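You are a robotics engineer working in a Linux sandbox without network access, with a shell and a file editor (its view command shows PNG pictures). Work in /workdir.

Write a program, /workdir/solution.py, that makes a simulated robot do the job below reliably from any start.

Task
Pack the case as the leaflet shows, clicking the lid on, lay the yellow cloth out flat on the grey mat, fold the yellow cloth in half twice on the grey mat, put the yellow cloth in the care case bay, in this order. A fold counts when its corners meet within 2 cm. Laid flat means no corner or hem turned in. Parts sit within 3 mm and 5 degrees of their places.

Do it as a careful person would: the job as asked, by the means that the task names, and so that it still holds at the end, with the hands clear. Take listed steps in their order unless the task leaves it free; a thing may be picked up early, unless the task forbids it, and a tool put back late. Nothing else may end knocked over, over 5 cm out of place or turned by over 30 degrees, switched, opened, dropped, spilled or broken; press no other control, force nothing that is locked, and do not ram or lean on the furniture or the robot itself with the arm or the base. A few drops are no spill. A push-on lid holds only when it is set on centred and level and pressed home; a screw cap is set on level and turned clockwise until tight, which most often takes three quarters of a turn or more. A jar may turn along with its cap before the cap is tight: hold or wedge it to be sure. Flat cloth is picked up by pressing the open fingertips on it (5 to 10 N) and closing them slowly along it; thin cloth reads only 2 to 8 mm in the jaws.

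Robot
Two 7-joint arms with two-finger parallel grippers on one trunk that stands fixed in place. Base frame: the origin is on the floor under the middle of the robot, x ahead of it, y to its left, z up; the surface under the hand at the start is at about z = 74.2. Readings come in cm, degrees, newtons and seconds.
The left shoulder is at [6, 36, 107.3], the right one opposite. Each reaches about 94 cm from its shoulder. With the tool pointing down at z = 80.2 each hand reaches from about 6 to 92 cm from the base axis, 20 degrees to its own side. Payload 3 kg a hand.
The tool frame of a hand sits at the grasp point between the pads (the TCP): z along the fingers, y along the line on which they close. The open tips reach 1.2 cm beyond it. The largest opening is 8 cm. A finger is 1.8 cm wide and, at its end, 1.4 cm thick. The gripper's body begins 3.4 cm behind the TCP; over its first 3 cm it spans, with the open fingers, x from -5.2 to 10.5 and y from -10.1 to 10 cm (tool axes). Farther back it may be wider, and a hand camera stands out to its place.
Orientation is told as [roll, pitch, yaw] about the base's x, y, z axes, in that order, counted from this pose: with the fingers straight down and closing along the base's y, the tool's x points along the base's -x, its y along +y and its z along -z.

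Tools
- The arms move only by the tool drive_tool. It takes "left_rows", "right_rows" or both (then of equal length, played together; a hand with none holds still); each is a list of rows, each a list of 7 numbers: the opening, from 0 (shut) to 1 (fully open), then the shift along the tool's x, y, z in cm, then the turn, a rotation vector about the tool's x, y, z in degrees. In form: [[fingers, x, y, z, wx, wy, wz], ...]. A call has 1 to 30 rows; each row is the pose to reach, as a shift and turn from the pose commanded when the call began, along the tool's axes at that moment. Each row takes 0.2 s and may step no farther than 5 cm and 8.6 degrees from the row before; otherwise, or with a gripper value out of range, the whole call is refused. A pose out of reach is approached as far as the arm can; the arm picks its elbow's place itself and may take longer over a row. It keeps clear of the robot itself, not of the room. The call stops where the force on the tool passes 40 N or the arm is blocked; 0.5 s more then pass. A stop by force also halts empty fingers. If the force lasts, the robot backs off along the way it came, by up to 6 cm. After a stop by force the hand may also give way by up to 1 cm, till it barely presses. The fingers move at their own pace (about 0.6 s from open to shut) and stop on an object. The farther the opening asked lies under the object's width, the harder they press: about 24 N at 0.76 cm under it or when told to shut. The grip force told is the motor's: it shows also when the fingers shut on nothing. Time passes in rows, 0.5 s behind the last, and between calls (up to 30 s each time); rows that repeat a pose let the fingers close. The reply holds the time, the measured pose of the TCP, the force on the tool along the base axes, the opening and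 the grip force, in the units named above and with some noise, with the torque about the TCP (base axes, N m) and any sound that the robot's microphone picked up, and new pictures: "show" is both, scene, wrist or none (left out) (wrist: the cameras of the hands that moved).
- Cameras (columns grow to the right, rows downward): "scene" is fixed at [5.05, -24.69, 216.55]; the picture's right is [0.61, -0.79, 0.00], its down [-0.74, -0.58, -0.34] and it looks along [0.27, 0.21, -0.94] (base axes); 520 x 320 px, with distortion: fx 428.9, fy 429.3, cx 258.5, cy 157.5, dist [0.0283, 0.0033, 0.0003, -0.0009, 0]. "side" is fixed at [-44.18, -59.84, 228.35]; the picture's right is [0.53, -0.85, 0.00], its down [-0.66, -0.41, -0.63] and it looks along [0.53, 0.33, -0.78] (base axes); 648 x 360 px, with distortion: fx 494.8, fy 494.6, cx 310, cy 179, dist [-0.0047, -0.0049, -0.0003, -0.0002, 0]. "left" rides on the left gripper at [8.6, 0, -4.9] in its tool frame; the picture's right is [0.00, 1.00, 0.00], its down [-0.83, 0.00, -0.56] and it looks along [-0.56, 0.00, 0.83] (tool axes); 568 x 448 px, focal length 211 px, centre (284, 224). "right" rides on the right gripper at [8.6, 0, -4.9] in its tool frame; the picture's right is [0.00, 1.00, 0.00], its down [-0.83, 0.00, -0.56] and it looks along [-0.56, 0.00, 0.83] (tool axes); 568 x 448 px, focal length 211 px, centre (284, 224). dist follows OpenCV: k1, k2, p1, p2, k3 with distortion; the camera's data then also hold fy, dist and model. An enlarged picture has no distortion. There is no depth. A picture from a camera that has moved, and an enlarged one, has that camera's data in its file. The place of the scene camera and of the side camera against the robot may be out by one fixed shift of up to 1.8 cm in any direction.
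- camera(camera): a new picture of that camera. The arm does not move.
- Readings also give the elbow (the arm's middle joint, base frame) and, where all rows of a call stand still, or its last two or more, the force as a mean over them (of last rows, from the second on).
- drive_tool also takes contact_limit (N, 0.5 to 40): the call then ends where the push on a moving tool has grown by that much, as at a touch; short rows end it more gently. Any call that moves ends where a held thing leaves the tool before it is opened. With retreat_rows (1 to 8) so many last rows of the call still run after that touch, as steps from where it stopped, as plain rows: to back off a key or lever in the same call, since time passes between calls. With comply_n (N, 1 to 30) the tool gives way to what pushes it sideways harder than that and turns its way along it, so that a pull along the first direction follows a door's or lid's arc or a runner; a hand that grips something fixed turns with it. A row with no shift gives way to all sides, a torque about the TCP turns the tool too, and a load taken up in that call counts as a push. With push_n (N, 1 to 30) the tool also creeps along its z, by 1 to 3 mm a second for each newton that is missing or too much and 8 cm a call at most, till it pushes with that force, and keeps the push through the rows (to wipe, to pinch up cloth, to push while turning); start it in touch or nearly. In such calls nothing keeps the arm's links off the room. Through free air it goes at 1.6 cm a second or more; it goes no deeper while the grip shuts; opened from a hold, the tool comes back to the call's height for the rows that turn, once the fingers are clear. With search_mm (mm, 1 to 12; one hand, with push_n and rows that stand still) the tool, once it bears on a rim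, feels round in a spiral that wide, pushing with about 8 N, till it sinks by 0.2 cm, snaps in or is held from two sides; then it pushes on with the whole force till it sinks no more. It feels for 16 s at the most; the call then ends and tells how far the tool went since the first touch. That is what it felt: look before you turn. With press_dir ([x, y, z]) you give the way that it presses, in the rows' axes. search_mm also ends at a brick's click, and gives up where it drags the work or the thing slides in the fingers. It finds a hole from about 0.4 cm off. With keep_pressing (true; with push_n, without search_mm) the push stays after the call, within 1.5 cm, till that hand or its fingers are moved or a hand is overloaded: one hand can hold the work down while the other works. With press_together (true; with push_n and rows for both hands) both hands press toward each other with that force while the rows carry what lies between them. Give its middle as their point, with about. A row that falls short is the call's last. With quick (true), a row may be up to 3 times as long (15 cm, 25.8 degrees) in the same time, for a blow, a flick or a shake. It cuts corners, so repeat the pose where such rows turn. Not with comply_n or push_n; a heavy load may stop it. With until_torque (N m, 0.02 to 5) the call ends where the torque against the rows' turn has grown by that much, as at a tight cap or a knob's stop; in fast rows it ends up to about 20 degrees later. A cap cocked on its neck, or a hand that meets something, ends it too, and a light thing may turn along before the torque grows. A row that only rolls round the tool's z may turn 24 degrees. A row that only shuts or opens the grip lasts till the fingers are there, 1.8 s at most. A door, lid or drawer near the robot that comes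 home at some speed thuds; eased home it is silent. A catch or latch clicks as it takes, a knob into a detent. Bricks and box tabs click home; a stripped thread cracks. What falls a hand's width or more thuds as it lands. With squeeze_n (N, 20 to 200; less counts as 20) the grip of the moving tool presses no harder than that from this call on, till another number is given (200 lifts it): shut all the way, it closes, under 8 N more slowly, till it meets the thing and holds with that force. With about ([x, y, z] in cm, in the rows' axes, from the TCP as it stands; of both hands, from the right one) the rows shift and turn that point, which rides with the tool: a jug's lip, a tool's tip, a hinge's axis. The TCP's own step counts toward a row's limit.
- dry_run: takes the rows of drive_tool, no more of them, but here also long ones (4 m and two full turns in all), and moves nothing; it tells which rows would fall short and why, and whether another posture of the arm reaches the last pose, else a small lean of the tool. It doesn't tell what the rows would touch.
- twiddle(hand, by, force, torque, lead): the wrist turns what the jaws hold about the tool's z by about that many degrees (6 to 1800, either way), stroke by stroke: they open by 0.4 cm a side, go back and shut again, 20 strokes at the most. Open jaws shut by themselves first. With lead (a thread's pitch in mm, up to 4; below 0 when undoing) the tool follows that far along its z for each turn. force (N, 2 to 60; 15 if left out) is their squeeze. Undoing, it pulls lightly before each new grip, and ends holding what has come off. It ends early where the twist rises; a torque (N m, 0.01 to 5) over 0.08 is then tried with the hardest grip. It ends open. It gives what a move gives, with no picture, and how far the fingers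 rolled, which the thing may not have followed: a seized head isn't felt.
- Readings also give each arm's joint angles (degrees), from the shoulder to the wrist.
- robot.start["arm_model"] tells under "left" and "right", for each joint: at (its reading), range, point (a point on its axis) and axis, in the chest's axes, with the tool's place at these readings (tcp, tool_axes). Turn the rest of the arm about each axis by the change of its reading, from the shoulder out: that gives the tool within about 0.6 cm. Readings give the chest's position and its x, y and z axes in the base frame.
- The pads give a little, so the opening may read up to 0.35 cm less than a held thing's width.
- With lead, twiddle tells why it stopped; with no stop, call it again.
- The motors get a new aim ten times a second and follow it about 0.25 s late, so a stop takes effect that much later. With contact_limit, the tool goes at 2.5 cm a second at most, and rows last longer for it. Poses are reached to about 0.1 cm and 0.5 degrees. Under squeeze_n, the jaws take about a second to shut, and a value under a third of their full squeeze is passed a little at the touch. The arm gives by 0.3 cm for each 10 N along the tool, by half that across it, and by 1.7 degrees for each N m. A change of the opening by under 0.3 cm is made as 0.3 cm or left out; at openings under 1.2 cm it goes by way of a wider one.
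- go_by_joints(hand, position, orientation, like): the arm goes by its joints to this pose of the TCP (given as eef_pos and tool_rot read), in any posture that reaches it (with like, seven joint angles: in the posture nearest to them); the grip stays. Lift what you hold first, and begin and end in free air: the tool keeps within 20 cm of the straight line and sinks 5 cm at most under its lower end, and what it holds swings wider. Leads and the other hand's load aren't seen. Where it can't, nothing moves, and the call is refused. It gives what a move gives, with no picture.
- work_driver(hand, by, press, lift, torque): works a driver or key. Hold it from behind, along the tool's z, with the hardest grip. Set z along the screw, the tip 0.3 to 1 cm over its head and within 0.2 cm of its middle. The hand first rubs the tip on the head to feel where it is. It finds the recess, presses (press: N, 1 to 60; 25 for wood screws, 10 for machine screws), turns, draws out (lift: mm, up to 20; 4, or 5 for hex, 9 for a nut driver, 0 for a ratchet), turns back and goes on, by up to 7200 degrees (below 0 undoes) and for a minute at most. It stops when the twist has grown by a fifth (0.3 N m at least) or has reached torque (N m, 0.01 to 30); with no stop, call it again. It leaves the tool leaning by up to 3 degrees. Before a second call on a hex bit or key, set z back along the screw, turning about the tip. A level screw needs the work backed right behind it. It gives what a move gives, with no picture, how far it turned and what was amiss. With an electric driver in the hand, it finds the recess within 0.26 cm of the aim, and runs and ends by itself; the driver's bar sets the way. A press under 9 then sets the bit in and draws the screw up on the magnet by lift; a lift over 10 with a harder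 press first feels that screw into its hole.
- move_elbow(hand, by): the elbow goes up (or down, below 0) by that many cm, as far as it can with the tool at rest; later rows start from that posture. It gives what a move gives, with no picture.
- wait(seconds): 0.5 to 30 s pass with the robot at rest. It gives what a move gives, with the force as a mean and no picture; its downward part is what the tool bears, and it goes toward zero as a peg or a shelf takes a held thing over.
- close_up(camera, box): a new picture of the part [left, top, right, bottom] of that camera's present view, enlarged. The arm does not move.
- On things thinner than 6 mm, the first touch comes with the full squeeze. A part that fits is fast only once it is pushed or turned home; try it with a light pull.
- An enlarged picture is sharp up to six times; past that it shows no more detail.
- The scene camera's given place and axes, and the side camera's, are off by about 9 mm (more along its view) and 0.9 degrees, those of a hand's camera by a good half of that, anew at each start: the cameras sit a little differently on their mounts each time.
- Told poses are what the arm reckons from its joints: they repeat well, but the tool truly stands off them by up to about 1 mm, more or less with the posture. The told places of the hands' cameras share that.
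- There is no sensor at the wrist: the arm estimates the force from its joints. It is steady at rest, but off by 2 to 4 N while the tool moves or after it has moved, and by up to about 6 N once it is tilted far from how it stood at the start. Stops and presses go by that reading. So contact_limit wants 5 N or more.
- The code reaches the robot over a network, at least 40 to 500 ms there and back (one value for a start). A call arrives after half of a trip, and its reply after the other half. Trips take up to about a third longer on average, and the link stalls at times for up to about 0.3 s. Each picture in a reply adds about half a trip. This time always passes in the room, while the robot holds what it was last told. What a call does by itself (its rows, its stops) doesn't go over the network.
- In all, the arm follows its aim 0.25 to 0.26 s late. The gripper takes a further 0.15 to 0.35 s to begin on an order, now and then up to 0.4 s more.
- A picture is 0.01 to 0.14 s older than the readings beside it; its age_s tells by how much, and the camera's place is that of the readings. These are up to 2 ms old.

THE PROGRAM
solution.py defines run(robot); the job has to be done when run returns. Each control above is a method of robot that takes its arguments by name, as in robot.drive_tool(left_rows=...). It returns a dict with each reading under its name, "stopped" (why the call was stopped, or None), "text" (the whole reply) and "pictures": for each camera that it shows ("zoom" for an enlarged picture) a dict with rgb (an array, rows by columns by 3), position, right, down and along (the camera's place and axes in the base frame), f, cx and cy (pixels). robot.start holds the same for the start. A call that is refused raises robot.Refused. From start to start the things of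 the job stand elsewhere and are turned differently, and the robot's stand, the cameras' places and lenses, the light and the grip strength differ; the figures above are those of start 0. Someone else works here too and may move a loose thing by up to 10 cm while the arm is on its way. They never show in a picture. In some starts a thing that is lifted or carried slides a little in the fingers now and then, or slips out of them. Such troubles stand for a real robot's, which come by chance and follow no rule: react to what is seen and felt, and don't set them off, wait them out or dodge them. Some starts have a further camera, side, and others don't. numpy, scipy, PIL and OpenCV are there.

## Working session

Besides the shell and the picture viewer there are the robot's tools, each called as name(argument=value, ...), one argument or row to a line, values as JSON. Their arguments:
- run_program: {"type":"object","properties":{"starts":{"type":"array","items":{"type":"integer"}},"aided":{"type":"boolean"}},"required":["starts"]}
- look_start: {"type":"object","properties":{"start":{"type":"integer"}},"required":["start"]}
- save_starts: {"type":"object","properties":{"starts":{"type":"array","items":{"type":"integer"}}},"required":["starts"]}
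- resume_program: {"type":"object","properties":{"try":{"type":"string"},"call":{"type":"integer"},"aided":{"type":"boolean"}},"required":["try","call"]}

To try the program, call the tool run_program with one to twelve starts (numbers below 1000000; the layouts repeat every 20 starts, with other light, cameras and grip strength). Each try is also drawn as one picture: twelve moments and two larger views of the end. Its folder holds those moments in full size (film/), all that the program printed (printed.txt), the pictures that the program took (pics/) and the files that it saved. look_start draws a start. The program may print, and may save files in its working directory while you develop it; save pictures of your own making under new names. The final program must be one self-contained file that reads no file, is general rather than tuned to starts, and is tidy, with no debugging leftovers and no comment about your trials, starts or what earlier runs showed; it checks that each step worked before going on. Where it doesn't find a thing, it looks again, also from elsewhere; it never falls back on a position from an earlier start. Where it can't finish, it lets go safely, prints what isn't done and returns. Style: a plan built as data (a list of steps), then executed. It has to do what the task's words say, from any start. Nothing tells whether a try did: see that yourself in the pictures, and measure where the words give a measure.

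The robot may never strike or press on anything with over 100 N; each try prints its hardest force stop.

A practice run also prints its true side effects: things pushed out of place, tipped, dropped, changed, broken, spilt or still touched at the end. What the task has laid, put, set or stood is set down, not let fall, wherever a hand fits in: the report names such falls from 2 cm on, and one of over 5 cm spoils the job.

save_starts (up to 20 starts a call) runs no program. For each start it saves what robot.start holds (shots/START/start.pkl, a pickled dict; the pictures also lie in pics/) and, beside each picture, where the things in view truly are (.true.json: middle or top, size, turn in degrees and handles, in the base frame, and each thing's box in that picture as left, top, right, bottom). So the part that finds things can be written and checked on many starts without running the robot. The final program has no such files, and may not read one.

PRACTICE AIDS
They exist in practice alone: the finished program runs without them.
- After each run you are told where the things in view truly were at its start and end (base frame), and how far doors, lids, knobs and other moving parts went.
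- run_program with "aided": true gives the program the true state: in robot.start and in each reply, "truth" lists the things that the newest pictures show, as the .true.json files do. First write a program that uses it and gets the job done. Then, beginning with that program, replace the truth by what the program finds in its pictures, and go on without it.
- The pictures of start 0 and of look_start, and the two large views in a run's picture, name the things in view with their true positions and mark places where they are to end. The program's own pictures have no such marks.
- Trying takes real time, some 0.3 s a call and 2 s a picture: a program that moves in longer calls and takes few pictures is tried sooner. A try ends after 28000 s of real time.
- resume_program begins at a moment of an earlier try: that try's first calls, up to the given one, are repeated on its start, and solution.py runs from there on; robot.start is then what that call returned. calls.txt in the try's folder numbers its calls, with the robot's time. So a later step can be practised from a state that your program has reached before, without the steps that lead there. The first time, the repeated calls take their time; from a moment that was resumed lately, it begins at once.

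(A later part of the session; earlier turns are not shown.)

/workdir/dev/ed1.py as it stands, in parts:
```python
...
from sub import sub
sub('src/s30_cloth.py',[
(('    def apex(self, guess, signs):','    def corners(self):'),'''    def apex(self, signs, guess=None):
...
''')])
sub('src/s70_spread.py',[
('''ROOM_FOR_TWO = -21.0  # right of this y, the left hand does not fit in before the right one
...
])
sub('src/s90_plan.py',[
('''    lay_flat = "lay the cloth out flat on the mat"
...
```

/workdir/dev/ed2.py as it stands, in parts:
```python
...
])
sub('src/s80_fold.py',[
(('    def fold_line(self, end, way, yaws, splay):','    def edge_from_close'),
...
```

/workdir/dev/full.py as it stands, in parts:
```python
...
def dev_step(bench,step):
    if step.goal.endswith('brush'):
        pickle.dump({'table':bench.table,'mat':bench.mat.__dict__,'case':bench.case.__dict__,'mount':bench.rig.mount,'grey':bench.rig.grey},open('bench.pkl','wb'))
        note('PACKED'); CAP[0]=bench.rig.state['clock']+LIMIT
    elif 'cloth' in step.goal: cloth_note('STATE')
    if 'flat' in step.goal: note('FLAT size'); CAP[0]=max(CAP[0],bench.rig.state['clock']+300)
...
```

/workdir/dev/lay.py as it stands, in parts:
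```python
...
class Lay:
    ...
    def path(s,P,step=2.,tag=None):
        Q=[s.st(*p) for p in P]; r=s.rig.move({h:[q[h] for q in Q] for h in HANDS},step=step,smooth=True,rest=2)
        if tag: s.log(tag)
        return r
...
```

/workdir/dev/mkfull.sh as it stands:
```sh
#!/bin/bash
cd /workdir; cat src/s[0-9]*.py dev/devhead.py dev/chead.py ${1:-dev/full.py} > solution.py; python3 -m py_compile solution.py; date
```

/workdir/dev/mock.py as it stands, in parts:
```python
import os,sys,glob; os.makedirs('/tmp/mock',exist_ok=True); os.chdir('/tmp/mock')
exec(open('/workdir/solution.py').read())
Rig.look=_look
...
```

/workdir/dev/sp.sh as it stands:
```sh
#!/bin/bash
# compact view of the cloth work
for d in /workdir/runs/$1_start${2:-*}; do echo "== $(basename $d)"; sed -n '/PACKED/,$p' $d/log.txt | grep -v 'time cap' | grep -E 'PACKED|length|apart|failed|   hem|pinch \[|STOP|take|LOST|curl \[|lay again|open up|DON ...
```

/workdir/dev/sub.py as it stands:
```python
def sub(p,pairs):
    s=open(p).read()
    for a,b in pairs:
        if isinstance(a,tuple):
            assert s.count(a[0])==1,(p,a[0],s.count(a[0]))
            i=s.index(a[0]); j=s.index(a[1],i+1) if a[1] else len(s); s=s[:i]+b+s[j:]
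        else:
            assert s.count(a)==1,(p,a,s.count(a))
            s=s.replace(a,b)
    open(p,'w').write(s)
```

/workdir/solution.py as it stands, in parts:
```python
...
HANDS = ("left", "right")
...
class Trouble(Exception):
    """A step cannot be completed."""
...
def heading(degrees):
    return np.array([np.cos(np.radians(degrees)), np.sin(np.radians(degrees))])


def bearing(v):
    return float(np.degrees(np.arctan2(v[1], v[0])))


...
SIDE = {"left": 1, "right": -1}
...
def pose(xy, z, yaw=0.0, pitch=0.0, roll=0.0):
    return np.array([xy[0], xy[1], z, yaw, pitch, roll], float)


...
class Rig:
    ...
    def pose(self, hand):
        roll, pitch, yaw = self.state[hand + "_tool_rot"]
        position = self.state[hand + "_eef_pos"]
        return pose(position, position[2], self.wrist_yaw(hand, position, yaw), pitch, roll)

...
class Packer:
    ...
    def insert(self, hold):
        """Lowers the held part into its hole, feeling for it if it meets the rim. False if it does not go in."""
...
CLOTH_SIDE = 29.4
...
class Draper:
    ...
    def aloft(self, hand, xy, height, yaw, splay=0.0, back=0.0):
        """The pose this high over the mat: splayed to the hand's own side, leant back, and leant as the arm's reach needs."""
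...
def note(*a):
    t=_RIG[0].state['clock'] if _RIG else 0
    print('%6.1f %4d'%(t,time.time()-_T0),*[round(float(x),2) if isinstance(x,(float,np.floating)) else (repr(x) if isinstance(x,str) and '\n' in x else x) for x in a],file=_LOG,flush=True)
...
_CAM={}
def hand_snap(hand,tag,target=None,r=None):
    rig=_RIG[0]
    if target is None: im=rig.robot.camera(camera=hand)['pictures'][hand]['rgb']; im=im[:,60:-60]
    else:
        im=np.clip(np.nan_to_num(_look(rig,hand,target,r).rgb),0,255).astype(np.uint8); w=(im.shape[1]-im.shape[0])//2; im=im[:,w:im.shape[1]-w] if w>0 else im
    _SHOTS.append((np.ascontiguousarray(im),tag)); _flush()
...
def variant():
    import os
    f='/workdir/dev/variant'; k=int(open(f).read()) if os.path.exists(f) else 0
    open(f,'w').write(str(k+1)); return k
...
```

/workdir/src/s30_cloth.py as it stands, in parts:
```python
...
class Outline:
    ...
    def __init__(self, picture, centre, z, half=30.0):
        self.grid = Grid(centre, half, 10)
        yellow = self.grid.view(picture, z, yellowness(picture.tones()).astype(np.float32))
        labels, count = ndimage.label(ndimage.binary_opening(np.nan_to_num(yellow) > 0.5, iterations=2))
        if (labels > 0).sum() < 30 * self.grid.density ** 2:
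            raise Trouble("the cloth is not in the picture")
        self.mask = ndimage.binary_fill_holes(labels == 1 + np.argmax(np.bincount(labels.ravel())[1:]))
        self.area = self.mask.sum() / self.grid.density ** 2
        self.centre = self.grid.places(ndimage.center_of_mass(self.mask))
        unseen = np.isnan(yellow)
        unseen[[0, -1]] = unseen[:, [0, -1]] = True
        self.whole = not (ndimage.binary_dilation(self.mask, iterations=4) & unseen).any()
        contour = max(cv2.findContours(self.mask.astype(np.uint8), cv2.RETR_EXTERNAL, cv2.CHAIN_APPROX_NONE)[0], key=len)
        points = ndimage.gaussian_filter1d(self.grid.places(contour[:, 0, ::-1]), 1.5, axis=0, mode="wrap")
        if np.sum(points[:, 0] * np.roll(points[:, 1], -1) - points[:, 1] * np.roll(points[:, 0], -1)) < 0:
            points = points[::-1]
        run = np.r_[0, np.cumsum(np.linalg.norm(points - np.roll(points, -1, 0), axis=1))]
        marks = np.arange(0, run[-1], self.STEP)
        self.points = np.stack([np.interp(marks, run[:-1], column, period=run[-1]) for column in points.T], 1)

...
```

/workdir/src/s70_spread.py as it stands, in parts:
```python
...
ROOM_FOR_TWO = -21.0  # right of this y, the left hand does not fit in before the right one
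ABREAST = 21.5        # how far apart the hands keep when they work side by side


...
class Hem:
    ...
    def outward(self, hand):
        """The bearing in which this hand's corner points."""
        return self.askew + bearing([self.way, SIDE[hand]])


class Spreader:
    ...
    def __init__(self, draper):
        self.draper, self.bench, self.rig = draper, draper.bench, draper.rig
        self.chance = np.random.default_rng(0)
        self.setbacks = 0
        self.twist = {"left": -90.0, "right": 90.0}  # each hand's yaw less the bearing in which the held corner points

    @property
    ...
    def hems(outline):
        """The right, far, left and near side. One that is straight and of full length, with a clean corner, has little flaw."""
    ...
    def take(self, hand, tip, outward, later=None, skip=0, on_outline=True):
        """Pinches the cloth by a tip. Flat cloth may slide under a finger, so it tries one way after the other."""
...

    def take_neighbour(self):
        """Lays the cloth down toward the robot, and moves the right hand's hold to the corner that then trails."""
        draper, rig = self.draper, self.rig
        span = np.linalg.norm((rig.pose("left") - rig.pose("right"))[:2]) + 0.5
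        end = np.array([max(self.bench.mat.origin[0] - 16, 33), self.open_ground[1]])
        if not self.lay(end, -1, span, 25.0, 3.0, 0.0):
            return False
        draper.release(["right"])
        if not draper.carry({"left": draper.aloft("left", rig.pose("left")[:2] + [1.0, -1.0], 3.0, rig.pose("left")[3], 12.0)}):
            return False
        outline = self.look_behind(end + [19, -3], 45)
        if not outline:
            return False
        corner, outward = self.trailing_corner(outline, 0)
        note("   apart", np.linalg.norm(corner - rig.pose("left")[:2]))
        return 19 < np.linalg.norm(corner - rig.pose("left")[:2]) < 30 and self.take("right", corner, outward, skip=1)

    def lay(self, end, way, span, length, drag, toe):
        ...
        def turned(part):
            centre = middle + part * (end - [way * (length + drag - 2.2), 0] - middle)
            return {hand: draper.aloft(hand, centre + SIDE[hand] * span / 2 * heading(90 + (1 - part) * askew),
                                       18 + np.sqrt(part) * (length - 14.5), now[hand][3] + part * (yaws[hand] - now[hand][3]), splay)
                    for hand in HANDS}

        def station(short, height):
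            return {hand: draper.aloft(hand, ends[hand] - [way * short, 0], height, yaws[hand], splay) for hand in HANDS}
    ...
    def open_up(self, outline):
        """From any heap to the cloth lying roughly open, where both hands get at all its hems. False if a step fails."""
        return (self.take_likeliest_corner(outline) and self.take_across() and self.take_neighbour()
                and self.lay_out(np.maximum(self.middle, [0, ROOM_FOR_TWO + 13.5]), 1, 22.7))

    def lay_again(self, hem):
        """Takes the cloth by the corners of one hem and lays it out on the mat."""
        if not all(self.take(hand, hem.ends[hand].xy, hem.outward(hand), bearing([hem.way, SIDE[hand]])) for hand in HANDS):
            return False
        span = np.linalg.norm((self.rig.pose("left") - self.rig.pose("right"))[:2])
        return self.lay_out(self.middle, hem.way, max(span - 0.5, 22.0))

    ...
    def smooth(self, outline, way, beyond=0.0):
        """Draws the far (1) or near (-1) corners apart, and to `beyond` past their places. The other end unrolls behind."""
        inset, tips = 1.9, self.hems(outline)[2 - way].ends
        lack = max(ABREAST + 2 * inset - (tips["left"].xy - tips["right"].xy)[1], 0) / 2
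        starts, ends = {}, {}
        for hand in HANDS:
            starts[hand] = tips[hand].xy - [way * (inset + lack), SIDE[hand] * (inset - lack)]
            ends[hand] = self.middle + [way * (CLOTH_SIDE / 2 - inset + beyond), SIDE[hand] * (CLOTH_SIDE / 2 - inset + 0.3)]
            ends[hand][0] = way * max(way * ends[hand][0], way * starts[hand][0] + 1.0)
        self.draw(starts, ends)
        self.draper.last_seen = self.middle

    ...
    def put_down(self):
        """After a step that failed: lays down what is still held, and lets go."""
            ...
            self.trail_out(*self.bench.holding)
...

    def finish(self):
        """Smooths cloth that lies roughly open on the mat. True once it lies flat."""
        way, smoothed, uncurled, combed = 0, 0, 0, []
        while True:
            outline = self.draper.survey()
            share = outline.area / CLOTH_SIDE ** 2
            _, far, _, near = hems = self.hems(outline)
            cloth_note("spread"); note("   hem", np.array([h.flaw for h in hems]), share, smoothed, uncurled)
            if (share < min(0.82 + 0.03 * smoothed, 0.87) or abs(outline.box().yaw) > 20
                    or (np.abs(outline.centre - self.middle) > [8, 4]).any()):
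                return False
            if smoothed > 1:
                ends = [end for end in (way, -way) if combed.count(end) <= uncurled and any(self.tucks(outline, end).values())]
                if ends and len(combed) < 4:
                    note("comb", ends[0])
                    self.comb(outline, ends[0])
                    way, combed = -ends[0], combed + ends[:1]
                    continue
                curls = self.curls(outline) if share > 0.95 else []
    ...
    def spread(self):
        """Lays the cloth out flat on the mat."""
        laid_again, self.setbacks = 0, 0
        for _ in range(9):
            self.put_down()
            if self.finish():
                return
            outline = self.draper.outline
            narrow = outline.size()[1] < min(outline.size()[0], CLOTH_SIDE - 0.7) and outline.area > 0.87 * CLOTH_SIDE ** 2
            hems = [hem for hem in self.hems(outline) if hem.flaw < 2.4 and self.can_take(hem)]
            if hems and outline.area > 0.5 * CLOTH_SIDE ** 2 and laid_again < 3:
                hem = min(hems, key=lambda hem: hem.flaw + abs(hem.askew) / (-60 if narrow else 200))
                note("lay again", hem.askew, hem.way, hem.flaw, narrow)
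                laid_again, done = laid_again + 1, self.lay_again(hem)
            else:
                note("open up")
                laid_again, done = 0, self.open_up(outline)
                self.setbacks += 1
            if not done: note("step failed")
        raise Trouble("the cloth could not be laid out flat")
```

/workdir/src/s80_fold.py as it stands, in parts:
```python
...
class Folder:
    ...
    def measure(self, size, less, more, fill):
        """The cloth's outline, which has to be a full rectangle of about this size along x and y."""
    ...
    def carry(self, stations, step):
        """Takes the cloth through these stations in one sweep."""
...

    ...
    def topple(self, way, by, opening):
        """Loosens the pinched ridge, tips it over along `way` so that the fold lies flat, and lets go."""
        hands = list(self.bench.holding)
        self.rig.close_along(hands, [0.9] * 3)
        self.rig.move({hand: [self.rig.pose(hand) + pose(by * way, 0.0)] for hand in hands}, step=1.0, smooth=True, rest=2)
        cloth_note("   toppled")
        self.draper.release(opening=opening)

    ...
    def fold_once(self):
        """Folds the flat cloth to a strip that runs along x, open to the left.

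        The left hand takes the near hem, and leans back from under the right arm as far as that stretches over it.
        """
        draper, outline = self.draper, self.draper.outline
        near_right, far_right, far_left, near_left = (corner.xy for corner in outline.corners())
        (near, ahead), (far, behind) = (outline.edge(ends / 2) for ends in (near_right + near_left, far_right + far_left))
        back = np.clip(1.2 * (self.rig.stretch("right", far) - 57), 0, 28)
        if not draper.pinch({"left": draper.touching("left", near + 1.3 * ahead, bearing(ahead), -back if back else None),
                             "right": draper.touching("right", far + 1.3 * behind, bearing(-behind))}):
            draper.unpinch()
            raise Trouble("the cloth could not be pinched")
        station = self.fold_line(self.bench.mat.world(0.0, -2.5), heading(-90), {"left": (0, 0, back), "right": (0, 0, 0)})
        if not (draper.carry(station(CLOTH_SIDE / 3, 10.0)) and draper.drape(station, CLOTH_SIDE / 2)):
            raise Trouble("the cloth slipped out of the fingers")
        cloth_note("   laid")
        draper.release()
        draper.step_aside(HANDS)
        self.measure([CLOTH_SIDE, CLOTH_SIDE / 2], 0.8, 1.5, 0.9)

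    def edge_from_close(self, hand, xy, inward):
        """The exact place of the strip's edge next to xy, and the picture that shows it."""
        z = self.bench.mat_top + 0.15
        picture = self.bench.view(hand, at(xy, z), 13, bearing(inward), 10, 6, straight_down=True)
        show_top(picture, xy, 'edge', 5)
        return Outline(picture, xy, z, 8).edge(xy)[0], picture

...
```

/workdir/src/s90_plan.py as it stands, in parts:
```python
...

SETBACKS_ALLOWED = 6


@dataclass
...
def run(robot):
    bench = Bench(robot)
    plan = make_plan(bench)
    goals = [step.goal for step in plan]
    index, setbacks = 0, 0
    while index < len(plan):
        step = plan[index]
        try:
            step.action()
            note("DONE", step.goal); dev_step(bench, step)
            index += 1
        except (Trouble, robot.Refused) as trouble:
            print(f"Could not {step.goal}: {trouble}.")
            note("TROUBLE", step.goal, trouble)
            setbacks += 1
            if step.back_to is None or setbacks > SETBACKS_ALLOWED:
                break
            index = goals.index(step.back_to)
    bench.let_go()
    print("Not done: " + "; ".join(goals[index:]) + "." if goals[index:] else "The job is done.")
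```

```bash
cd /workdir && dev/sp.sh 110 | cut -c1-1800
```

```text
== 110_start100
 PACKED@419|S0.3|OPEN|L-135 c2 0.2=0.15|len 35.1|R90 c0 5.7=0.2|apart 24.38|R135 c3 0.2=0.0|R90 c3 0.2=0.21|S0.93|S1.0|S1.0|c0.18|c0.74|c0.05|c0.74|DONE@694 FLAT=0.2 R 0.2|excess 0.59 0.23 0.98|DONE@749 in half=0.38 R 0.21|excess 0.53 0.23 0.99|DONE@834 in half again|excess 0.6 0.28 0.98=0.43|excess 0.57 0.42 0.99|DONE@892 in the bay|
== 110_start104
 PACKED@299|S0.24|OPEN|L-135 c2 0.0=0.0|L-90 c2 0.1=0.0|L-180 c2 0.0=0.14|len 26.96|L-90 c0 0.3=0.0|L-135 c0 0.4=0.22|len 27.17|L-90 c2 0.4=0.0|L-135 c2 1.2=0.14|len 35.6|R90 c1 6.2=0.22|apart 27.88|R135 c0 0.2=0.22|S0.65|OPEN|L45 c1 0.4=0.22|len 27.63|L-90 c3 0.3=0.22|len 34.48|R90 c1 5.7=0.29|apart 24.76|R135 c2 0.2=0.18|S0.89|AGAIN 89 1 1.7T|L-90 c0 0.3=0.0|L-135 c0 0.3=0.0|L-90 c0 0.3=0.18|R45 c3 3.0=0.18|S0.95|STOP 40 N|S1.0|S1.01|c0.36|c1.4|c0.36|c0.24|S0.99|c0.38|c0.86|c0.48|c0.2|DONE@1062 FLAT=0.22 R 0.22|excess 0.31 0.18 0.99|DONE@1109 in half=0.43 R 0.32|excess 0.4 0.5 0.98|DONE@1185 in half again|excess 0.43 0.47 0.98|STOPheld=0.43|excess 0.6 0.5 0.98|DONE@1235 in the bay|
== 110_start107
 PACKED@287|S0.27|OPEN|L-135 c2 0.1=0.26|len 35.1|R90 c0 5.5=0.22|apart 22.37|R135 c1 0.2=0.0|R90 c1 0.2=0.34|S0.46|OPEN|L-180 c3 0.5=0.19|len 28.84|R90 c1 4.6=0.24|apart 22.69|R135 c0 0.2=0.24|S0.81|AGAIN -6 -1 1.23F|L135 c2 0.2=0.24|R-90 c1 0.8=0.32|S0.94|S0.99|STOP 40 N|S1.0|c1.14|c0.1|c0.19|curl 36.56 7.04 -0.09 true 2 0.4|DONE@739 FLAT=0.22 R 0.22|excess 0.7 0.28 0.98|DONE@787 in half=0.34 R 0.24|excess 0.38 0.27 0.98|DONE@862 in half again|excess 0.36 0.25 0.98|STOPheld=0.48|excess 0.46 0.42 0.98|DONE@911 in the bay|
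== 110_start108
 PACKED@333|S0.2|OPEN|L-135 c0 1.3=0.38|len 25.3|L-90 c2 0.6=0.17|len 33.83|R90 c0 4.4=0.21|apart 21.55|R135 c3 0.8=0.0|R90 c3 0.5=0.21|S0.89|S0.95|AGAIN 15 -1 1.64F|L90 c1 1.8=0.19|R-90 c0 1.2=0.0|R135 c0 0.3|STOP 40 N=0.0|R-90 c0 0.2=0.0|R-180 c0 0.4|STOP other arm|STOP body=0.0|lost77|FAIL|S0.94|OPEN|L-135 c0 0.3=0.0|CLOTH LOST L 34.44 -21.68 76.2|L-90 c0 0.3=0.0|CLOTH LOST L 34.55 -22.38 76.1|L0 c0 0.3=0.23|len 28.75|R90 c2 5.6=0.0|R135 c2 5.3=0.21|apart 21.38|R135 c3 0.2=0.0|R90 c3 0.1=0.29|S0.82|AGAIN 91 -1 0.8F|L90 c2 0.3=0.0|L45 c2 0.2=0.21|R90 c1 3.6=0.0|R135 c1 0.4=0.0|CLOTH LOST R 55.46 -18.78 76.2|R90 c1 0.2=0.19|
== 110_start109
 PACKED@338|S0.21|OPEN|L-135 c0 6.1=0.36|len 17.28|L-90 c2 6.3=0.23|len 27.54|L-90 c0 0.4=0.21|len 29.9|R90 c2 4.4=0.19|apart 21.15|R135 c1 0.2=0.21|STOPheld|lost99|FAIL|S0.32|OPEN|L-135 c2 7.0=0.17|len 23.99|L-90 c0 2.6=1.07|len 33.6|R90 c2 5.7=0.19|apart 20.59|R135 c1 0.3|STOPheld=0.0|R90 c1 0.1=1.13|S0.91|S0.99|S1.0|curl 35.66 -22.18 -0.04 true 2 0.2|c0.3|c0.18|c0.81|DONE@985 FLAT=0.21 R 0.23|excess 0.8 0.27 0.97|DONE@1042 in half=0.46 R 0.29|excess 0.73 0.31 0.98|DONE@1129 in half again|excess 0.72 0.38 0.97=0.48|excess 0.68 0.54 0.98|DONE@1190 in the bay|
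== 110_start110
 PACKED@380|S0.25|OPEN|L-135 c3 0.4=0.19|len 28.78|R90 c2 5.3=0.24|apart 21.65|R135 c2 0.3=0.2|S0.82|S0.92|S0.99|c0.46|c0.38|c0.32|c0.32|DONE@602 FLAT|STOP other arm=0.2 R 0.24|STOP other arm|STOP other arm|STOP other arm|STOP other arm|STOP other arm|STOP other arm|STOP other arm|STOP other arm|STOP other arm|STOP other arm|STOP other arm|STOP other arm|STOP other arm|excess 0.88 3.23 0.88|TROUBLE@751 in half the corners of do not meet|S0.55|AGAIN 89 1 0.85F|L-90 c2 0.6=0.0|L-135 c2 0.2|STOP 40 N=0.0|CLOTH LOST L 43.85 8.96 76.3|L-90 c2 0.1=0.0|L-180 c2 0.2=0.2|R90 c3 2.3|STOP other arm|STOP other arm|STOP other arm|press: not there|STOP other arm|R135 c3 0.2=0.2|S0.92|S1.0|S1.0|c0.46|c0.31|c0.04|c0.65|DONE@1073 FLAT=0.2 R 0.24|excess 0.77 0.2 0.98|DONE@1125 in half=0.36 R 0.15|excess 0.45 0.05 0.97|DONE@1215 in half again|excess 0.4 0.01 0.97|STOPheld=0.54|excess 1.23 0.14 0.94|DONE@1267 in the bay|
== 110_start113
 PACKED@338|S0.28|OPEN|L-135 c3 3.3=0.19|len 28.01|L-90 c1 1.9=0.21|len 31.8|R90 c3 5.7=0.26|apart 25.01|R135 c2 0.3|STOP other arm|press: not there|STOP other arm|R90 c2 0.2|STOP other arm|press: not there|STOP other arm|R-180 c2 0.3|STOP other arm|press: not there|STOP other arm|R-135 c2 0.2|STOP other arm|press: not there|STOP other arm|FAIL|S0.55|AGAIN 35 1 1.32F|L-90 c1 1.1=0.21|R90 c2 0.6=0.18|S0.95|S0.99|S0.99|c0.08|c0.62|c0.6|c0.41|DONE@783 FLAT=0.21 R 0.21|excess 0.2 0.1 0.99|DONE@828 in half=0.47 R 0.36|excess 0.36 0.36 0.98|DONE@915 in half again|excess 0.31 0.37 0.99=0.49|excess 0.39 0.34 0.99|DONE@966 in the bay|
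== 110_start114
 PACKED@358|S0.27|OPEN|L-135 c2 0.1=0.0|L-90 c2 0.2=0.0|L-180 c2 0.2=0.23|len 32.26|R90 c0 5.4=0.0|R135 c0 5.1=0.0|R90 c0 5.0=0.15|apart 23.79|R135 c1 0.1=0.19|S0.64|AGAIN 87 -1 1.25F|L90 c0 0.3=0.0|L45 c0 0.4=0.19|R90 c1 1.1|STOP other arm|STOP body=0.0|lost77|R135 c1 0.3|STOP other arm|STOP body=0.0|CLOTH LOST R 72. -14.62 77.4|R90 c1 0.2|STOP other arm|STOP body=0.0|lost77|R-180 c1 0.3|STOP other arm|STOP body=0.0|lost77|FAIL|STOP other arm|STOP other arm|STOP other arm|STOP other arm|S0.59|AGAIN -3 1 1.8F|L-90 c2 0.4=0.0|L-135 c2 1.0=0.15|R90 c1 0.2=0.27|S0.68|OPEN|L45 c0 0.4=0.0|L-90 c0 0.5=0.15|len 32.19|R90 c2 5.4=0.19|apart 22.87|R135 c3 0.3|STOP other arm=0.19|S0.9|S0.98|S1.01|c0.23|c0.26|curl 75.61 12.89 -0.02 true 0 0.3|c0.23|DONE@1120 FLAT=0.23 R 0.19|excess 0.34 0.35 0.98|DONE@1169 in half=0.49 R 0.34|excess 0.54 0.3 0.98|DONE@1262 in half again|excess 0.57 0.3 0.98=0.46|excess 0.4 0.6 0.98|DONE@1310 in the bay|
== 110_start115
 PACKED@295|S0.22|OPEN|L-135 c0 2.0=0.27|len 20.24|L-90 c2 0.5=0.0|L-135 c2 1.4=0.2|len 30.25|R90 c1 4.0=0.23|apart 15.6|FAIL|S0.45|OPEN|L-135 c1 1.7=0.23|len 26.9|L-90 c3 0.2=0.27|len 30.03|R90 c1 5.5=0.23|apart 24.09|R135 c2 0.2=0.2|S0.91|S0.95|S0.97|S0.99|curl 43.01 -22.14 -0.1 true 1 0.5|curl 72.09 -20.54 -0.08 true 2 0.3|c0.59|c0.82|S1.0|curl 44.55 -21.14 -0.13 true 1 0.4|curl 73.73 -21.66 -0.07 true 2 0.2|c0.61|c1.0|S1.01|curl 41.84 -22.04 -0.01 true 1 0.2|c0.03|c0.6|c0.7|DONE@857 FLAT=0.2 R 0.2|STOP other arm|STOP other arm|STOP other arm|STOP other arm|STOP other arm|STOP other arm|STOP other arm|STOP other arm|STOP other arm|STOP other arm|excess 1.11 0.12 0.96|DONE@959 in half=0.2 R 0.35=0.23 R 0.31|TROUBLE@1121 in half again the strip could not be pinched|S0.39|OPEN|L45 c1 4.6=0.27|len 27.39|L-90 c2 0.5=0.0|L45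 c2 0.4=0.27|len 21.1|L-90 c0 3.2=0.27|len 28.66|L-90 c2 0.5=0.0|L-135 c2 0.5=0.2|len 27.18|L-90 c0 0.4=0.2|FAIL|
== 110_start116
 PACKED@494|S0.23|OPEN|L-135 c2 0.3=0.0|L-90 c2 0.1=0.0|L-180 c2 0.1=0.16|len 26.26|L-90 c0 0.1=0.0|L-135 c0 0.2=0.21|len 32.24|R90 c2 5.6=0.18|apart 22.92|R135 c1 0.2=0.21|S0.87|S0.94|S0.98|S1.0|curl 46.41 -17.09 -0.03 true 2 0.4|c0.05|c0.75|c0.39|DONE@896 FLAT=0.23 R 0.23|excess 0.43 0.08 0.99|DONE@951 in half=0.29 R 0.21|excess 0.67 0.17 0.98|DONE@1047 in half again|excess 0.74 0.2 0.97=0.29|excess 0.38 0.6 0.98|DONE@1100 in the bay|
== 110_start118
 PACKED@401|S0.29|OPEN|L-135 c2 0.1=0.2|len 35.12|R90 c0 5.6=0.2|apart 24.74|R135 c3 1.4=0.21|S0.93|S0.98|S0.98|S0.99|S1.0|curl 51.33 -18. -0.03 true 0 0.2|c0.25|c0.22|c0.38|DONE@719 FLAT|STOP other arm|STOP other arm|press: not there|TROUBLE@743 in half could not be pinched|STOP other arm|STOP other arm|STOP other arm|S0.97|S1.0|S1.01|c0.14|c0.35|c0.26|c0.21|DONE@850 FLAT|STOP other arm|STOP other arm|press: not there|TROUBLE@875 in half could not be pinched|STOP other arm|STOP other arm|STOP other arm|S0.97|STOP other arm|STOP other arm|S1.01|S1.0|c0.17|c0.38|c0.18|c0.17|DONE@1010 FLAT|STOP other arm|STOP other arm|press: not there|TROUBLE@1035 in half could not be pinched|STOP other arm|STOP other arm|STOP other arm|S0.97|STOP other arm|STOP other arm|S1.01|S1.01|c0.18|c0.39|c0.18|c0.25|DONE@1170 FLAT|STOP other arm|STOP other arm|press: not there|TROUBLE@1207 in half could not be pinched|STOP other arm|STOP other arm|STOP other arm|S0.97|STOP other arm|STOP other arm|S1.01|S1.01|c0.18|c0.46|c0.09|c0.17|DONE@1343 FLAT|STOP other arm|STOP other arm|press: not there|TROUBLE@1368 in half could not be pinched|
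== 110_start119
 PACKED@288|S0.19|OPEN|L45 c2 8.6=0.28|len 17.81|L-90 c1 0.8|STOP 40 N=0.2|len 32.61|R90 c3 5.2=0.2|apart 26.07|R135 c2 0.2|STOP other arm|press: not there|STOP other arm|R90 c2 0.1|STOP other arm|press: not there|STOP other arm|R-180 c2 0.2|STOP other arm|press: not there|STOP other arm|R45 c2 0.1|STOP other arm|STOP other arm|STOP body=0.0|lost77|FAIL|S0.71|AGAIN 53 1 1.73F|L-90 c1 0.4=0.2|R90 c2 1.1=0.3|S0.95|S1.0|S1.01|c0.49|c0.31|c0.54|curl 41.29 7.26 -0.04 true 0 0.4|DONE@739 FLAT=0.25 R 0.2|STOP other arm|STOP other arm|STOP other arm|STOP other arm|STOP other arm|STOP other arm|STOP other arm|STOP other arm|STOP other arm|excess 1.01 0.08 0.95|DONE@864 in half=0.2 R 0.33=0.2 R 0.38|TROUBLE@1013 in half again the strip could not be pinched|S0.45|OPEN|L45 c3 6.6=0.2|len 26.13|L-90 c2 0.5=0.0|L45 c2 0.3=0.17|len 25.31|L-90 c0 0.4=0.07|L-135 c0 0.4=0.2|len 23.81|L-90 c3 5.5=0.35|len 23.62|L-90 c0 0.3=0.2|FAIL|
```

```bash
cd /workdir && cat > dev/ed3.py <<'EOF'
import sys; sys.path.insert(0,'/workdir/dev')
from sub import sub
sub('src/s70_spread.py',[
('ABREAST = 21.5        # how far apart the hands keep when they work side by side\n',
 'ABREAST = 21.5        # how far apart the hands keep when they work side by side\n'
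 'DUCK = 20.0           # how far the left hand leans back while the right arm reaches past it\n'),
('        self.setbacks = 0\n','        self.setbacks = 0\n        self.rounds_left = 13\n'),
('''        if not draper.carry({"left": draper.aloft("left", rig.pose("left")[:2] + [1.0, -1.0], 3.0, rig.pose("left")[3], 12.0)}):
            return False
''','''        if not self.duck([1.0, -1.0]):
            return False
'''),
('''    def take_neighbour(self):
''','''    def duck(self, shift):
        """Leans the left hand, which holds a corner, out of the right arm's way. False if it loses the corner."""
        place = self.rig.pose("left")
        return self.draper.carry({"left": self.draper.aloft("left", place[:2] + shift, 3.8, place[3], 12.0, DUCK)})

    def take_neighbour(self):
'''),
('''            centre = middle + part * (end - [way * (length + drag - 2.2), 0] - middle)
            return {hand: draper.aloft(hand, centre + SIDE[hand] * span / 2 * heading(90 + (1 - part) * askew),
                                       18 + np.sqrt(part) * (length - 14.5), now[hand][3] + part * (yaws[hand] - now[hand][3]), splay)
                    for hand in HANDS}
''','''            centre = middle + part * (end - [way * (length + drag - 2.2), 0] - middle)
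            across, height = heading(90 + (1 - part) * askew), 18 + np.sqrt(part) * (length - 14.5)
            back = {"left": DUCK * max(-across[0], 0), "right": 0.0}
            return {hand: draper.aloft(hand, centre + SIDE[hand] * span / 2 * across, height,
                                       now[hand][3] + part * (yaws[hand] - now[hand][3]), splay, back[hand]) for hand in HANDS}
'''),
('''        if not all(self.take(hand, hem.ends[hand].xy, hem.outward(hand), bearing([hem.way, SIDE[hand]])) for hand in HANDS):
            return False
''','''        for hand in HANDS:
            if hand == "right" and hem.askew > 40 and not self.duck([0.0, 0.0]):
                return False
            if not self.take(hand, hem.ends[hand].xy, hem.outward(hand), bearing([hem.way, SIDE[hand]])):
                return False
'''),
('''        for _ in range(9):
            self.put_down()
            if self.finish():
                return
''','''        while True:
            self.put_down()
            if self.finish():
                return
            if not self.rounds_left:
                raise Trouble("the cloth could not be laid out flat")
            self.rounds_left -= 1
'''),
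('''            if not done: note("step failed")
        raise Trouble("the cloth could not be laid out flat")
''','''            if not done: note("step failed")
'''),
('laid_again, done = laid_again + 1, self.lay_again(hem)','self.lay_again(hem)\n                laid_again += 1'),
('''laid_again, done = 0, self.open_up(outline)
                self.setbacks += 1
            if not done: note("step failed")
''','''self.open_up(outline)
                laid_again, self.setbacks = 0, self.setbacks + 1
'''),
])
sub('src/s80_fold.py',[('self.measure([CLOTH_SIDE, CLOTH_SIDE / 2], 0.8, 1.5, 0.9)','self.measure([CLOTH_SIDE, CLOTH_SIDE / 2], 0.8, 1.4, 0.955)')])
sub('src/s90_plan.py',[('''            note("DONE", step.goal); dev_step(bench, step)
''','''            note("DONE", step.goal); dev_step(bench, step)
            print(f"Done: {step.goal}.")
''')])
EOF
python3 dev/ed3.py
cat > dev/final.py <<'EOF'
import ast,glob,re
DEV={'note','cloth_note','shown','show_top','dims','hand_snap','dev_step'}
src=''.join(open(f).read().rstrip('\n')+'\n\n\n' for f in sorted(glob.glob('/workdir/src/s[0-9]*.py'))).rstrip('\n')+'\n'
isdev=lambda n: isinstance(n,ast.Expr) and isinstance(n.value,ast.Call) and isinstance(n.value.func,ast.Name) and n.value.func.id in DEV
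tree=ast.parse(src); drop=set(); keep=set()
for n in ast.walk(tree):
    if isdev(n) or (isinstance(n,ast.If) and not n.orelse and all(map(isdev,n.body))): drop|=set(range(n.lineno,n.end_lineno+1))
    elif isinstance(n,ast.stmt) and not hasattr(n,'body'): keep|=set(range(n.lineno,n.end_lineno+1))
assert not drop&keep,drop&keep
out=''.join(l for i,l in enumerate(src.splitlines(True),1) if i not in drop)
out=re.sub(r'\n{4,}','\n\n\n',out)
open('/workdir/solution.py','w').write(out)
tree=ast.parse(out)
import builtins,collections
stores=set(); loads=collections.Counter(); attrs=collections.Counter()
for n in ast.walk(tree):
    if isinstance(n,ast.Name): (stores.add(n.id) if isinstance(n.ctx,ast.Store) else loads.update([n.id]))
    elif isinstance(n,ast.arg): stores.add(n.arg)
    elif isinstance(n,(ast.FunctionDef,ast.ClassDef)): stores.add(n.name)
    elif isinstance(n,ast.alias): stores.add(n.asname or n.name)
    elif isinstance(n,ast.ExceptHandler) and n.name: stores.add(n.name)
    elif isinstance(n,ast.Attribute) and isinstance(n.ctx,ast.Load): attrs.update([n.attr])
print('undefined',[k for k in loads if k not in stores and not hasattr(builtins,k)])
print('unused',[k for k in stores if not loads[k] and not attrs[k]])
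print('attr unused',{n.attr for n in ast.walk(tree) if isinstance(n,ast.Attribute) and isinstance(n.ctx,ast.Store) and not attrs[n.attr]})
for f in ast.walk(tree):
    if isinstance(f,ast.FunctionDef):
        s={n.id for n in ast.walk(f) if isinstance(n,ast.Name) and isinstance(n.ctx,ast.Store)}|{a.arg for a in f.args.args}
        l={n.id for n in ast.walk(f) if isinstance(n,ast.Name) and isinstance(n.ctx,ast.Load)}
        if s-l-{'_','self'}: print('local unused',f.name,s-l-{'_','self'})
print(len(out.splitlines()),'lines; longest',max(map(len,out.splitlines())))
EOF
dev/mkfull.sh && python3 dev/mock.py '[(46,-18),(66,2)]' x 2>&1 | tail -12; python3 dev/final.py; grep -n -i -E "truth|open\(|pickle|trial|start [0-9]|robot.start|print\(" solution.py
```

```text
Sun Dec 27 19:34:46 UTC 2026
(46, -18) False [(np.float64(0.3), -1, 90, True), (np.float64(1.0), 1, 0, True), (np.float64(1.7), 1, 109, np.False_), (np.float64(2.5), -1, 0, np.False_)]
True
True
False
True
ok 719.5999999999997
(66, 2) False [(np.float64(0.3), -1, 90, True), (np.float64(0.8), 1, 0, True), (np.float64(1.7), 1, 109, np.False_), (np.float64(2.6), -1, 0, np.False_)]
True
True
False
True
ok 710.8999999999999
undefined []
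unused ['_', '__init__']
attr unused set()
local unused __init__ {'count'}
local unused finish {'hems'}
2307 lines; longest 134
247:        def gaps(trial):
250:                places[shown_in == i] = picture.remount(trial).on_plane(pixel[shown_in == i], z)
436:        def misses(trial):
437:            return (((picture.pixels(place(trial)[0]) - pixels) * normals).sum(1) - offsets) / scale
448:        return lambda trial: (points @ axes.T + at(trial, floor), tangents @ axes.T)
533:        return lambda trial: (rim[shown] + at(trial, centre[2]), tangents[shown])
715:        self.state = robot.start
2298:            print(f"Done: {step.goal}.")
2301:            print(f"Could not {step.goal}: {trouble}.")
2307:    print("Not done: " + "; ".join(goals[index:]) + "." if goals[index:] else "The job is done.")
```

```bash
cd /workdir && cat src/s10_geom.py | sed -n 1,240p
```

```text
# ---------------------------------------------------------------- geometry and pictures

def unit(v):
    v = np.asarray(v, float)
    return v / max(np.linalg.norm(v), 1e-9)


def heading(degrees):
    return np.array([np.cos(np.radians(degrees)), np.sin(np.radians(degrees))])


def bearing(v):
    return float(np.degrees(np.arctan2(v[1], v[0])))


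def wrap(degrees, period=360.0):
    return (degrees + period / 2) % period - period / 2


def left_of(v):
    return np.array([-v[1], v[0]])


def at(xy, z):
    """Points of the plane lifted to height z."""
    xy = np.asarray(xy, float)[..., :2]
    return np.concatenate([xy, np.broadcast_to(np.asarray(z, float)[..., None], xy.shape[:-1] + (1,))], -1)


def turn(vector_degrees):
    return Rotation.from_rotvec(np.asarray(vector_degrees, float), degrees=True).as_matrix()


def attitude(yaw=0.0, pitch=0.0, roll=0.0):
    """Tool axes (as columns) for the robot's roll, pitch and yaw; all zero is fingers down."""
    return Rotation.from_euler("xyz", [roll, pitch, yaw], degrees=True).as_matrix() @ np.diag([-1.0, 1.0, -1.0])


@dataclass
class Frame:
    """A place and a direction on the table."""
    origin: np.ndarray
    yaw: float

    def world(self, ahead, left):
        return self.origin + np.multiply.outer(ahead, heading(self.yaw)) + np.multiply.outer(left, heading(self.yaw + 90))

    def local(self, xy):
        d = np.asarray(xy, float)[..., :2] - self.origin
        return np.stack([d @ heading(self.yaw), d @ heading(self.yaw + 90)], -1)


class Picture:
    """A hand camera's picture.

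    `mount` corrects the told camera pose by a shift and a turn in camera axes.
    `grey` is the mat's colour in this camera and sets the white balance.
    """

    def __init__(self, data, mount=np.zeros(6), grey=np.full(3, 120.0)):
        self.rgb = np.asarray(data["rgb"], np.float32) * (120 / grey).astype(np.float32)
        self.f, self.centre = float(data["f"]), np.array([data["cx"], data["cy"]], float) - 0.5
        self.told_position = np.array(data["position"], float)
        self.told_axes = np.array([data["right"], data["down"], data["along"]], float).T
        self.remount(mount)

    def remount(self, mount):
        self.position = self.told_position + self.told_axes @ mount[:3]
        self.axes = self.told_axes @ turn(mount[3:])
        return self

    def pixels(self, points):
        d = (np.asarray(points, float) - self.position) @ self.axes
        return self.centre + self.f * d[..., :2] / np.maximum(d[..., 2:], 1e-3)

    def on_plane(self, pixels, z):
        d = at((np.asarray(pixels, float) - self.centre) / self.f, 1.0) @ self.axes.T
        return (self.position + d * ((z - self.position[2]) / d[..., 2])[..., None])[..., :2]

    def colours(self, points, image=None):
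        """What the picture shows at these points in space; NaN outside it."""
        image = self.rgb if image is None else image
        uv = self.pixels(points).astype(np.float32)
        flat = uv.reshape(-1, 2)
        rows = np.resize(flat, (-(-len(flat) // 1024), 1024, 2))
        out = cv2.remap(image, rows, None, cv2.INTER_LINEAR, borderMode=cv2.BORDER_REPLICATE)
        out = out.reshape((-1,) + image.shape[2:])[:len(flat)]
        out[((flat < 0) | (flat > np.array(image.shape[1::-1]) - 1)).any(1)] = np.nan
        return out.reshape(uv.shape[:-1] + image.shape[2:])

    def hide(self, corners, margin):
        """Blanks the convex solid with these corners, widened by `margin` degrees."""
        mask = np.zeros(self.rgb.shape[:2], np.uint8)
        hull = cv2.convexHull(np.clip(self.pixels(corners), -2e4, 2e4).round().astype(np.int32))
        cv2.fillConvexPoly(mask, hull, 1)
        cv2.polylines(mask, [hull], True, 1, 1 + int(2 * self.f * np.radians(margin)))
        self.rgb[mask > 0] = np.nan

    def tones(self):
        """Per pixel, as logarithms: brightness against the mat, red against green, blue against green."""
        red, green, blue = np.moveaxis(np.log(blurred(self.rgb, 0.7) / 120 + 0.04), -1, 0)
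        return np.dstack([green, red - green, blue - green])


class Grid:
    """A square patch of the table as an image: rows run along x, columns along y."""

    def __init__(self, centre, half, density):
        self.density, self.size = density, int(round(2 * half * density))
        self.corner = np.asarray(centre, float)[:2] - (self.size - 1) / 2 / density

    def places(self, cells=None):
        if cells is None:
            cells = np.stack(np.meshgrid(np.arange(self.size), np.arange(self.size), indexing="ij"), -1)
        return self.corner + np.asarray(cells, float) / self.density

    def cells(self, xy):
        return (np.asarray(xy, float)[..., :2] - self.corner) * self.density

    def view(self, picture, z, image=None):
        return picture.colours(at(self.places(), z), image)


def box_corners(xs, ys, zs):
    return np.array([(x, y, z) for x in xs for y in ys for z in zs], float)


def blurred(image, sigma):
    return cv2.GaussianBlur(image, (0, 0), sigma)


def warmth(rgb):
    """Red against blue, whatever the brightness: low on grey, high on wood."""
    return (rgb[..., 0] - rgb[..., 2]) / (rgb[..., 0] + rgb[..., 2] + 10)


def peak(score):
    """The place of the highest score, to a fraction of a cell."""
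    cell = np.array(np.unravel_index(np.argmax(score), score.shape))
    place = cell.astype(float)
    for axis, step in enumerate(np.eye(2, dtype=int)):
        if 0 < cell[axis] < score.shape[axis] - 1:
            a, b, c = score[tuple(cell - step)], score[tuple(cell)], score[tuple(cell + step)]
            place[axis] += np.clip(0.5 * (a - c) / min(a - 2 * b + c, -1e-9), -0.5, 0.5)
    return place, float(score[tuple(cell)])


def find_rectangle(contrast, grid, length, width, yaws, blur=0.77):
    """The rectangle that is high in `contrast` within and low just outside, with its weakest side's step."""
    contrast = np.nan_to_num(contrast, nan=float(np.nanmedian(contrast))).astype(np.float32)
    stencil = Grid((0, 0), np.hypot(length, width) / 2 + 2.5, grid.density)
    stencil.size |= 1
    offsets = stencil.places() - stencil.places().mean((0, 1))
    best = (-np.inf, None, 0.0)
    for yaw in yaws:
        local = Frame(np.zeros(2), yaw).local(offsets)
        sides = []
        for axis, sign in ((0, 1), (0, -1), (1, 1), (1, -1)):
            out = sign * local[..., axis] - (length, width)[axis] / 2
            kernel = -out * np.exp(-(out / blur) ** 2 / 2) * (np.abs(local[..., 1 - axis]) < (width, length)[axis] / 2)
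            kernel = np.where(kernel > 0, kernel / kernel[kernel > 0].sum(), -kernel / kernel[kernel < 0].sum())
            sides.append(cv2.filter2D(contrast, -1, kernel.astype(np.float32), borderType=cv2.BORDER_REPLICATE))
        cell, score = peak(np.mean(sides, 0) + np.min(sides, 0))
        if score > best[0]:
            weakest = float(np.min(sides, 0)[tuple(np.round(cell).astype(int))])
            best = (score, Frame(grid.places(cell), float(yaw)), weakest)
    return best[1], best[2]


# ---------------------------------------------------------------- the mat and the camera mounts

MAT_SIDE = 36.0
MAT_THICKNESS = 0.2


def find_mat(picture, z):
    grid = Grid(picture.position, 60, 2.5)
    grey = -np.clip(warmth(grid.view(picture, z)), -0.3, 0.35)
    mat, _ = find_rectangle(grey, grid, MAT_SIDE, MAT_SIDE, np.arange(-44, 46, 3))
    mat, step = find_rectangle(grey, grid, MAT_SIDE, MAT_SIDE, mat.yaw + np.arange(-2, 2.1, 0.5))
    return mat if step > 0.04 else None


def mat_landmarks(pictures, mat, z):
    """Spots of the mat's grain that are seen in several pictures: (spot, picture, pixel) triples."""
    grid = Grid(mat.origin, 24, 6)
    patch, reach = 15, 24
    grains = []
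    for picture in pictures:
        grey = np.log(picture.rgb.mean(2) + 10)
        view = grid.view(picture, z, grey)
        view = np.nan_to_num(view, nan=float(np.nanmean(view)))
        grains.append(np.clip(blurred(view, 0.8) - blurred(view, 4), -0.06, 0.06))
    sightings, spots = [], 0
    for first, grain in enumerate(grains):
        for ahead in np.arange(-14, 14.1, 4.6):
            for left in np.arange(-14, 14.1, 4.6):
                r, c = np.round(grid.cells(mat.world(ahead, left))).astype(int)
                sample = grain[r - patch:r + patch + 1, c - patch:c + patch + 1]
                if min(r, c) < patch + reach or sample.std() < 0.003:
                    continue
                seen = [(first, np.array([r, c], float))]
                for other in range(first + 1, len(grains)):
                    area = grains[other][r - patch - reach:r + patch + reach + 1, c - patch - reach:c + patch + reach + 1]
                    cell, likeness = peak(cv2.matchTemplate(area, sample, cv2.TM_CCOEFF_NORMED))
                    if likeness > 0.6:
                        seen.append((other, cell + [r - reach, c - reach]))
                if len(seen) > 1:
                    sightings += [(spots, i, pictures[i].pixels(at(grid.places(cell), z))) for i, cell in seen]
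                    spots += 1
    return sightings


def calibrate(pictures, mat, z):
    """The mount correction of one camera under which its pictures of the mat agree, and the error left."""
    mount, error = np.zeros(6), np.inf
    for _ in range(2):
        sightings = mat_landmarks([p.remount(mount) for p in pictures], mat, z)
        if len(sightings) < 60:
            return mount, np.inf
        spot, shown_in, pixel = (np.array(column) for column in zip(*sightings))
        origin = np.unique(spot, return_index=True)[1][spot]
        later = origin != np.arange(len(spot))

        def gaps(trial):
            places = np.zeros((len(spot), 2))
            for i, picture in enumerate(pictures):
                places[shown_in == i] = picture.remount(trial).on_plane(pixel[shown_in == i], z)
            return (places - places[origin])[later].ravel()

        for scale in (0.5, 0.05):
            mount = optimize.least_squares(lambda m: np.r_[gaps(m), 0.03 * m], mount, loss="cauchy", f_scale=scale).x
        error = float(np.median(np.abs(gaps(mount))))
    return mount, error
```

```bash
cd /workdir && cat > dev/ed4.py <<'EOF'
import sys; sys.path.insert(0,'/workdir/dev')
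from sub import sub
sub('src/s70_spread.py',[('_, far, _, near = hems = self.hems(outline)','_, far, _, near = self.hems(outline)'),
('np.array([h.flaw for h in hems]), share','np.array([h.flaw for h in self.hems(outline)]), share')])
sub('src/s30_cloth.py',[('labels, count = ndimage.label(ndimage.binary_opening(np.nan_to_num','labels, _ = ndimage.label(ndimage.binary_opening(np.nan_to_num')])
sub('src/s90_plan.py',[('SETBACKS_ALLOWED = 6\n','SETBACKS_ALLOWED = 6\nMISREADINGS = (ValueError, IndexError, cv2.error)  # what a fit raises on a picture that shows nothing to fit\n'),
('except (Trouble, robot.Refused) as trouble','except (Trouble, robot.Refused, *MISREADINGS) as trouble')])
EOF
python3 dev/ed4.py; dev/mkfull.sh && python3 dev/mock.py '[(56,-8)]' x 2>&1 | tail -2; python3 dev/final.py; python3 -c "import solution" && cp solution.py dev/final_A.py; sed -n 1,30p solution.py; tail -62 solution.py
```

```text
True
ok 715.8999999999999
undefined []
unused ['_', '__init__']
attr unused set()
2308 lines; longest 134
"""Pack a care case, then lay out, fold and stow its cloth, with two arms.

All lengths are in cm and all angles in degrees, in the robot's base frame.
The hand cameras are calibrated on the mat first; everything else is found in their pictures.
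"""
from dataclasses import dataclass
from functools import partial
from typing import Callable

import cv2
import numpy as np
from scipy import ndimage, optimize
from scipy.spatial.transform import Rotation

HANDS = ("left", "right")
UP = np.array([0.0, 0.0, 1.0])


class Trouble(Exception):
    """A step cannot be completed."""


# ---------------------------------------------------------------- geometry and pictures

def unit(v):
    v = np.asarray(v, float)
    return v / max(np.linalg.norm(v), 1e-9)


def heading(degrees):
        self.bench.follow_case()
        for _ in range(3):
            facing = self.pinch_spine(self.measure([CLOTH_SIDE / 2] * 2, 1.2, 1.5, 0.92))
            if facing is not None:
                break
        else:
            raise Trouble("the folded cloth could not be pinched")
        self.tow(facing)
        ahead, left = self.bench.case.local(self.measure([CLOTH_SIDE / 2] * 2, 1.4, 1.6, 0.91).points).T
        if ahead.min() < -CASE_LENGTH / 2 or ahead.max() > RACK_EDGE + 0.5 or np.abs(left).max() > CASE_WIDTH / 2:
            raise Trouble("the cloth does not lie within the bay")


# ---------------------------------------------------------------- the plan

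SETBACKS_ALLOWED = 6
MISREADINGS = (ValueError, IndexError, cv2.error)  # what a fit raises on a picture that shows nothing to fit


@dataclass
class Step:
    """One step of the job. Its action checks its own result and raises Trouble if that is not right."""
    goal: str
    action: Callable
    back_to: str = None  # the goal of the step from which the work is then taken up again


def make_plan(bench):
    packer, draper = Packer(bench), Draper(bench)
    spreader, folder = Spreader(draper), Folder(draper)
    find_parts, lay_flat = "find the parts", "lay the cloth out flat on the mat"
    return [
        Step("find the mat and calibrate the cameras", bench.get_bearings),
        Step("find the case", bench.locate_case),
        Step(find_parts, packer.take_stock, find_parts),
        *(Step(f"pack the {part.name}", partial(packer.pack, part), find_parts) for part in PARTS),
        Step(lay_flat, spreader.spread, lay_flat),
        Step("fold the cloth in half", folder.fold_once, lay_flat),
        Step("fold the cloth in half again", folder.fold_again, lay_flat),
        Step("put the cloth in the bay", folder.stow, lay_flat),
    ]


def run(robot):
    bench = Bench(robot)
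    plan = make_plan(bench)
    goals = [step.goal for step in plan]
    index, setbacks = 0, 0
    while index < len(plan):
        step = plan[index]
        try:
            step.action()
            print(f"Done: {step.goal}.")
            index += 1
        except (Trouble, robot.Refused, *MISREADINGS) as trouble:
            print(f"Could not {step.goal}: {trouble}.")
            setbacks += 1
            if step.back_to is None or setbacks > SETBACKS_ALLOWED:
                break
            index = goals.index(step.back_to)
    bench.let_go()
    print("Not done: " + "; ".join(goals[index:]) + "." if goals[index:] else "The job is done.")
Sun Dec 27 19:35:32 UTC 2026
```

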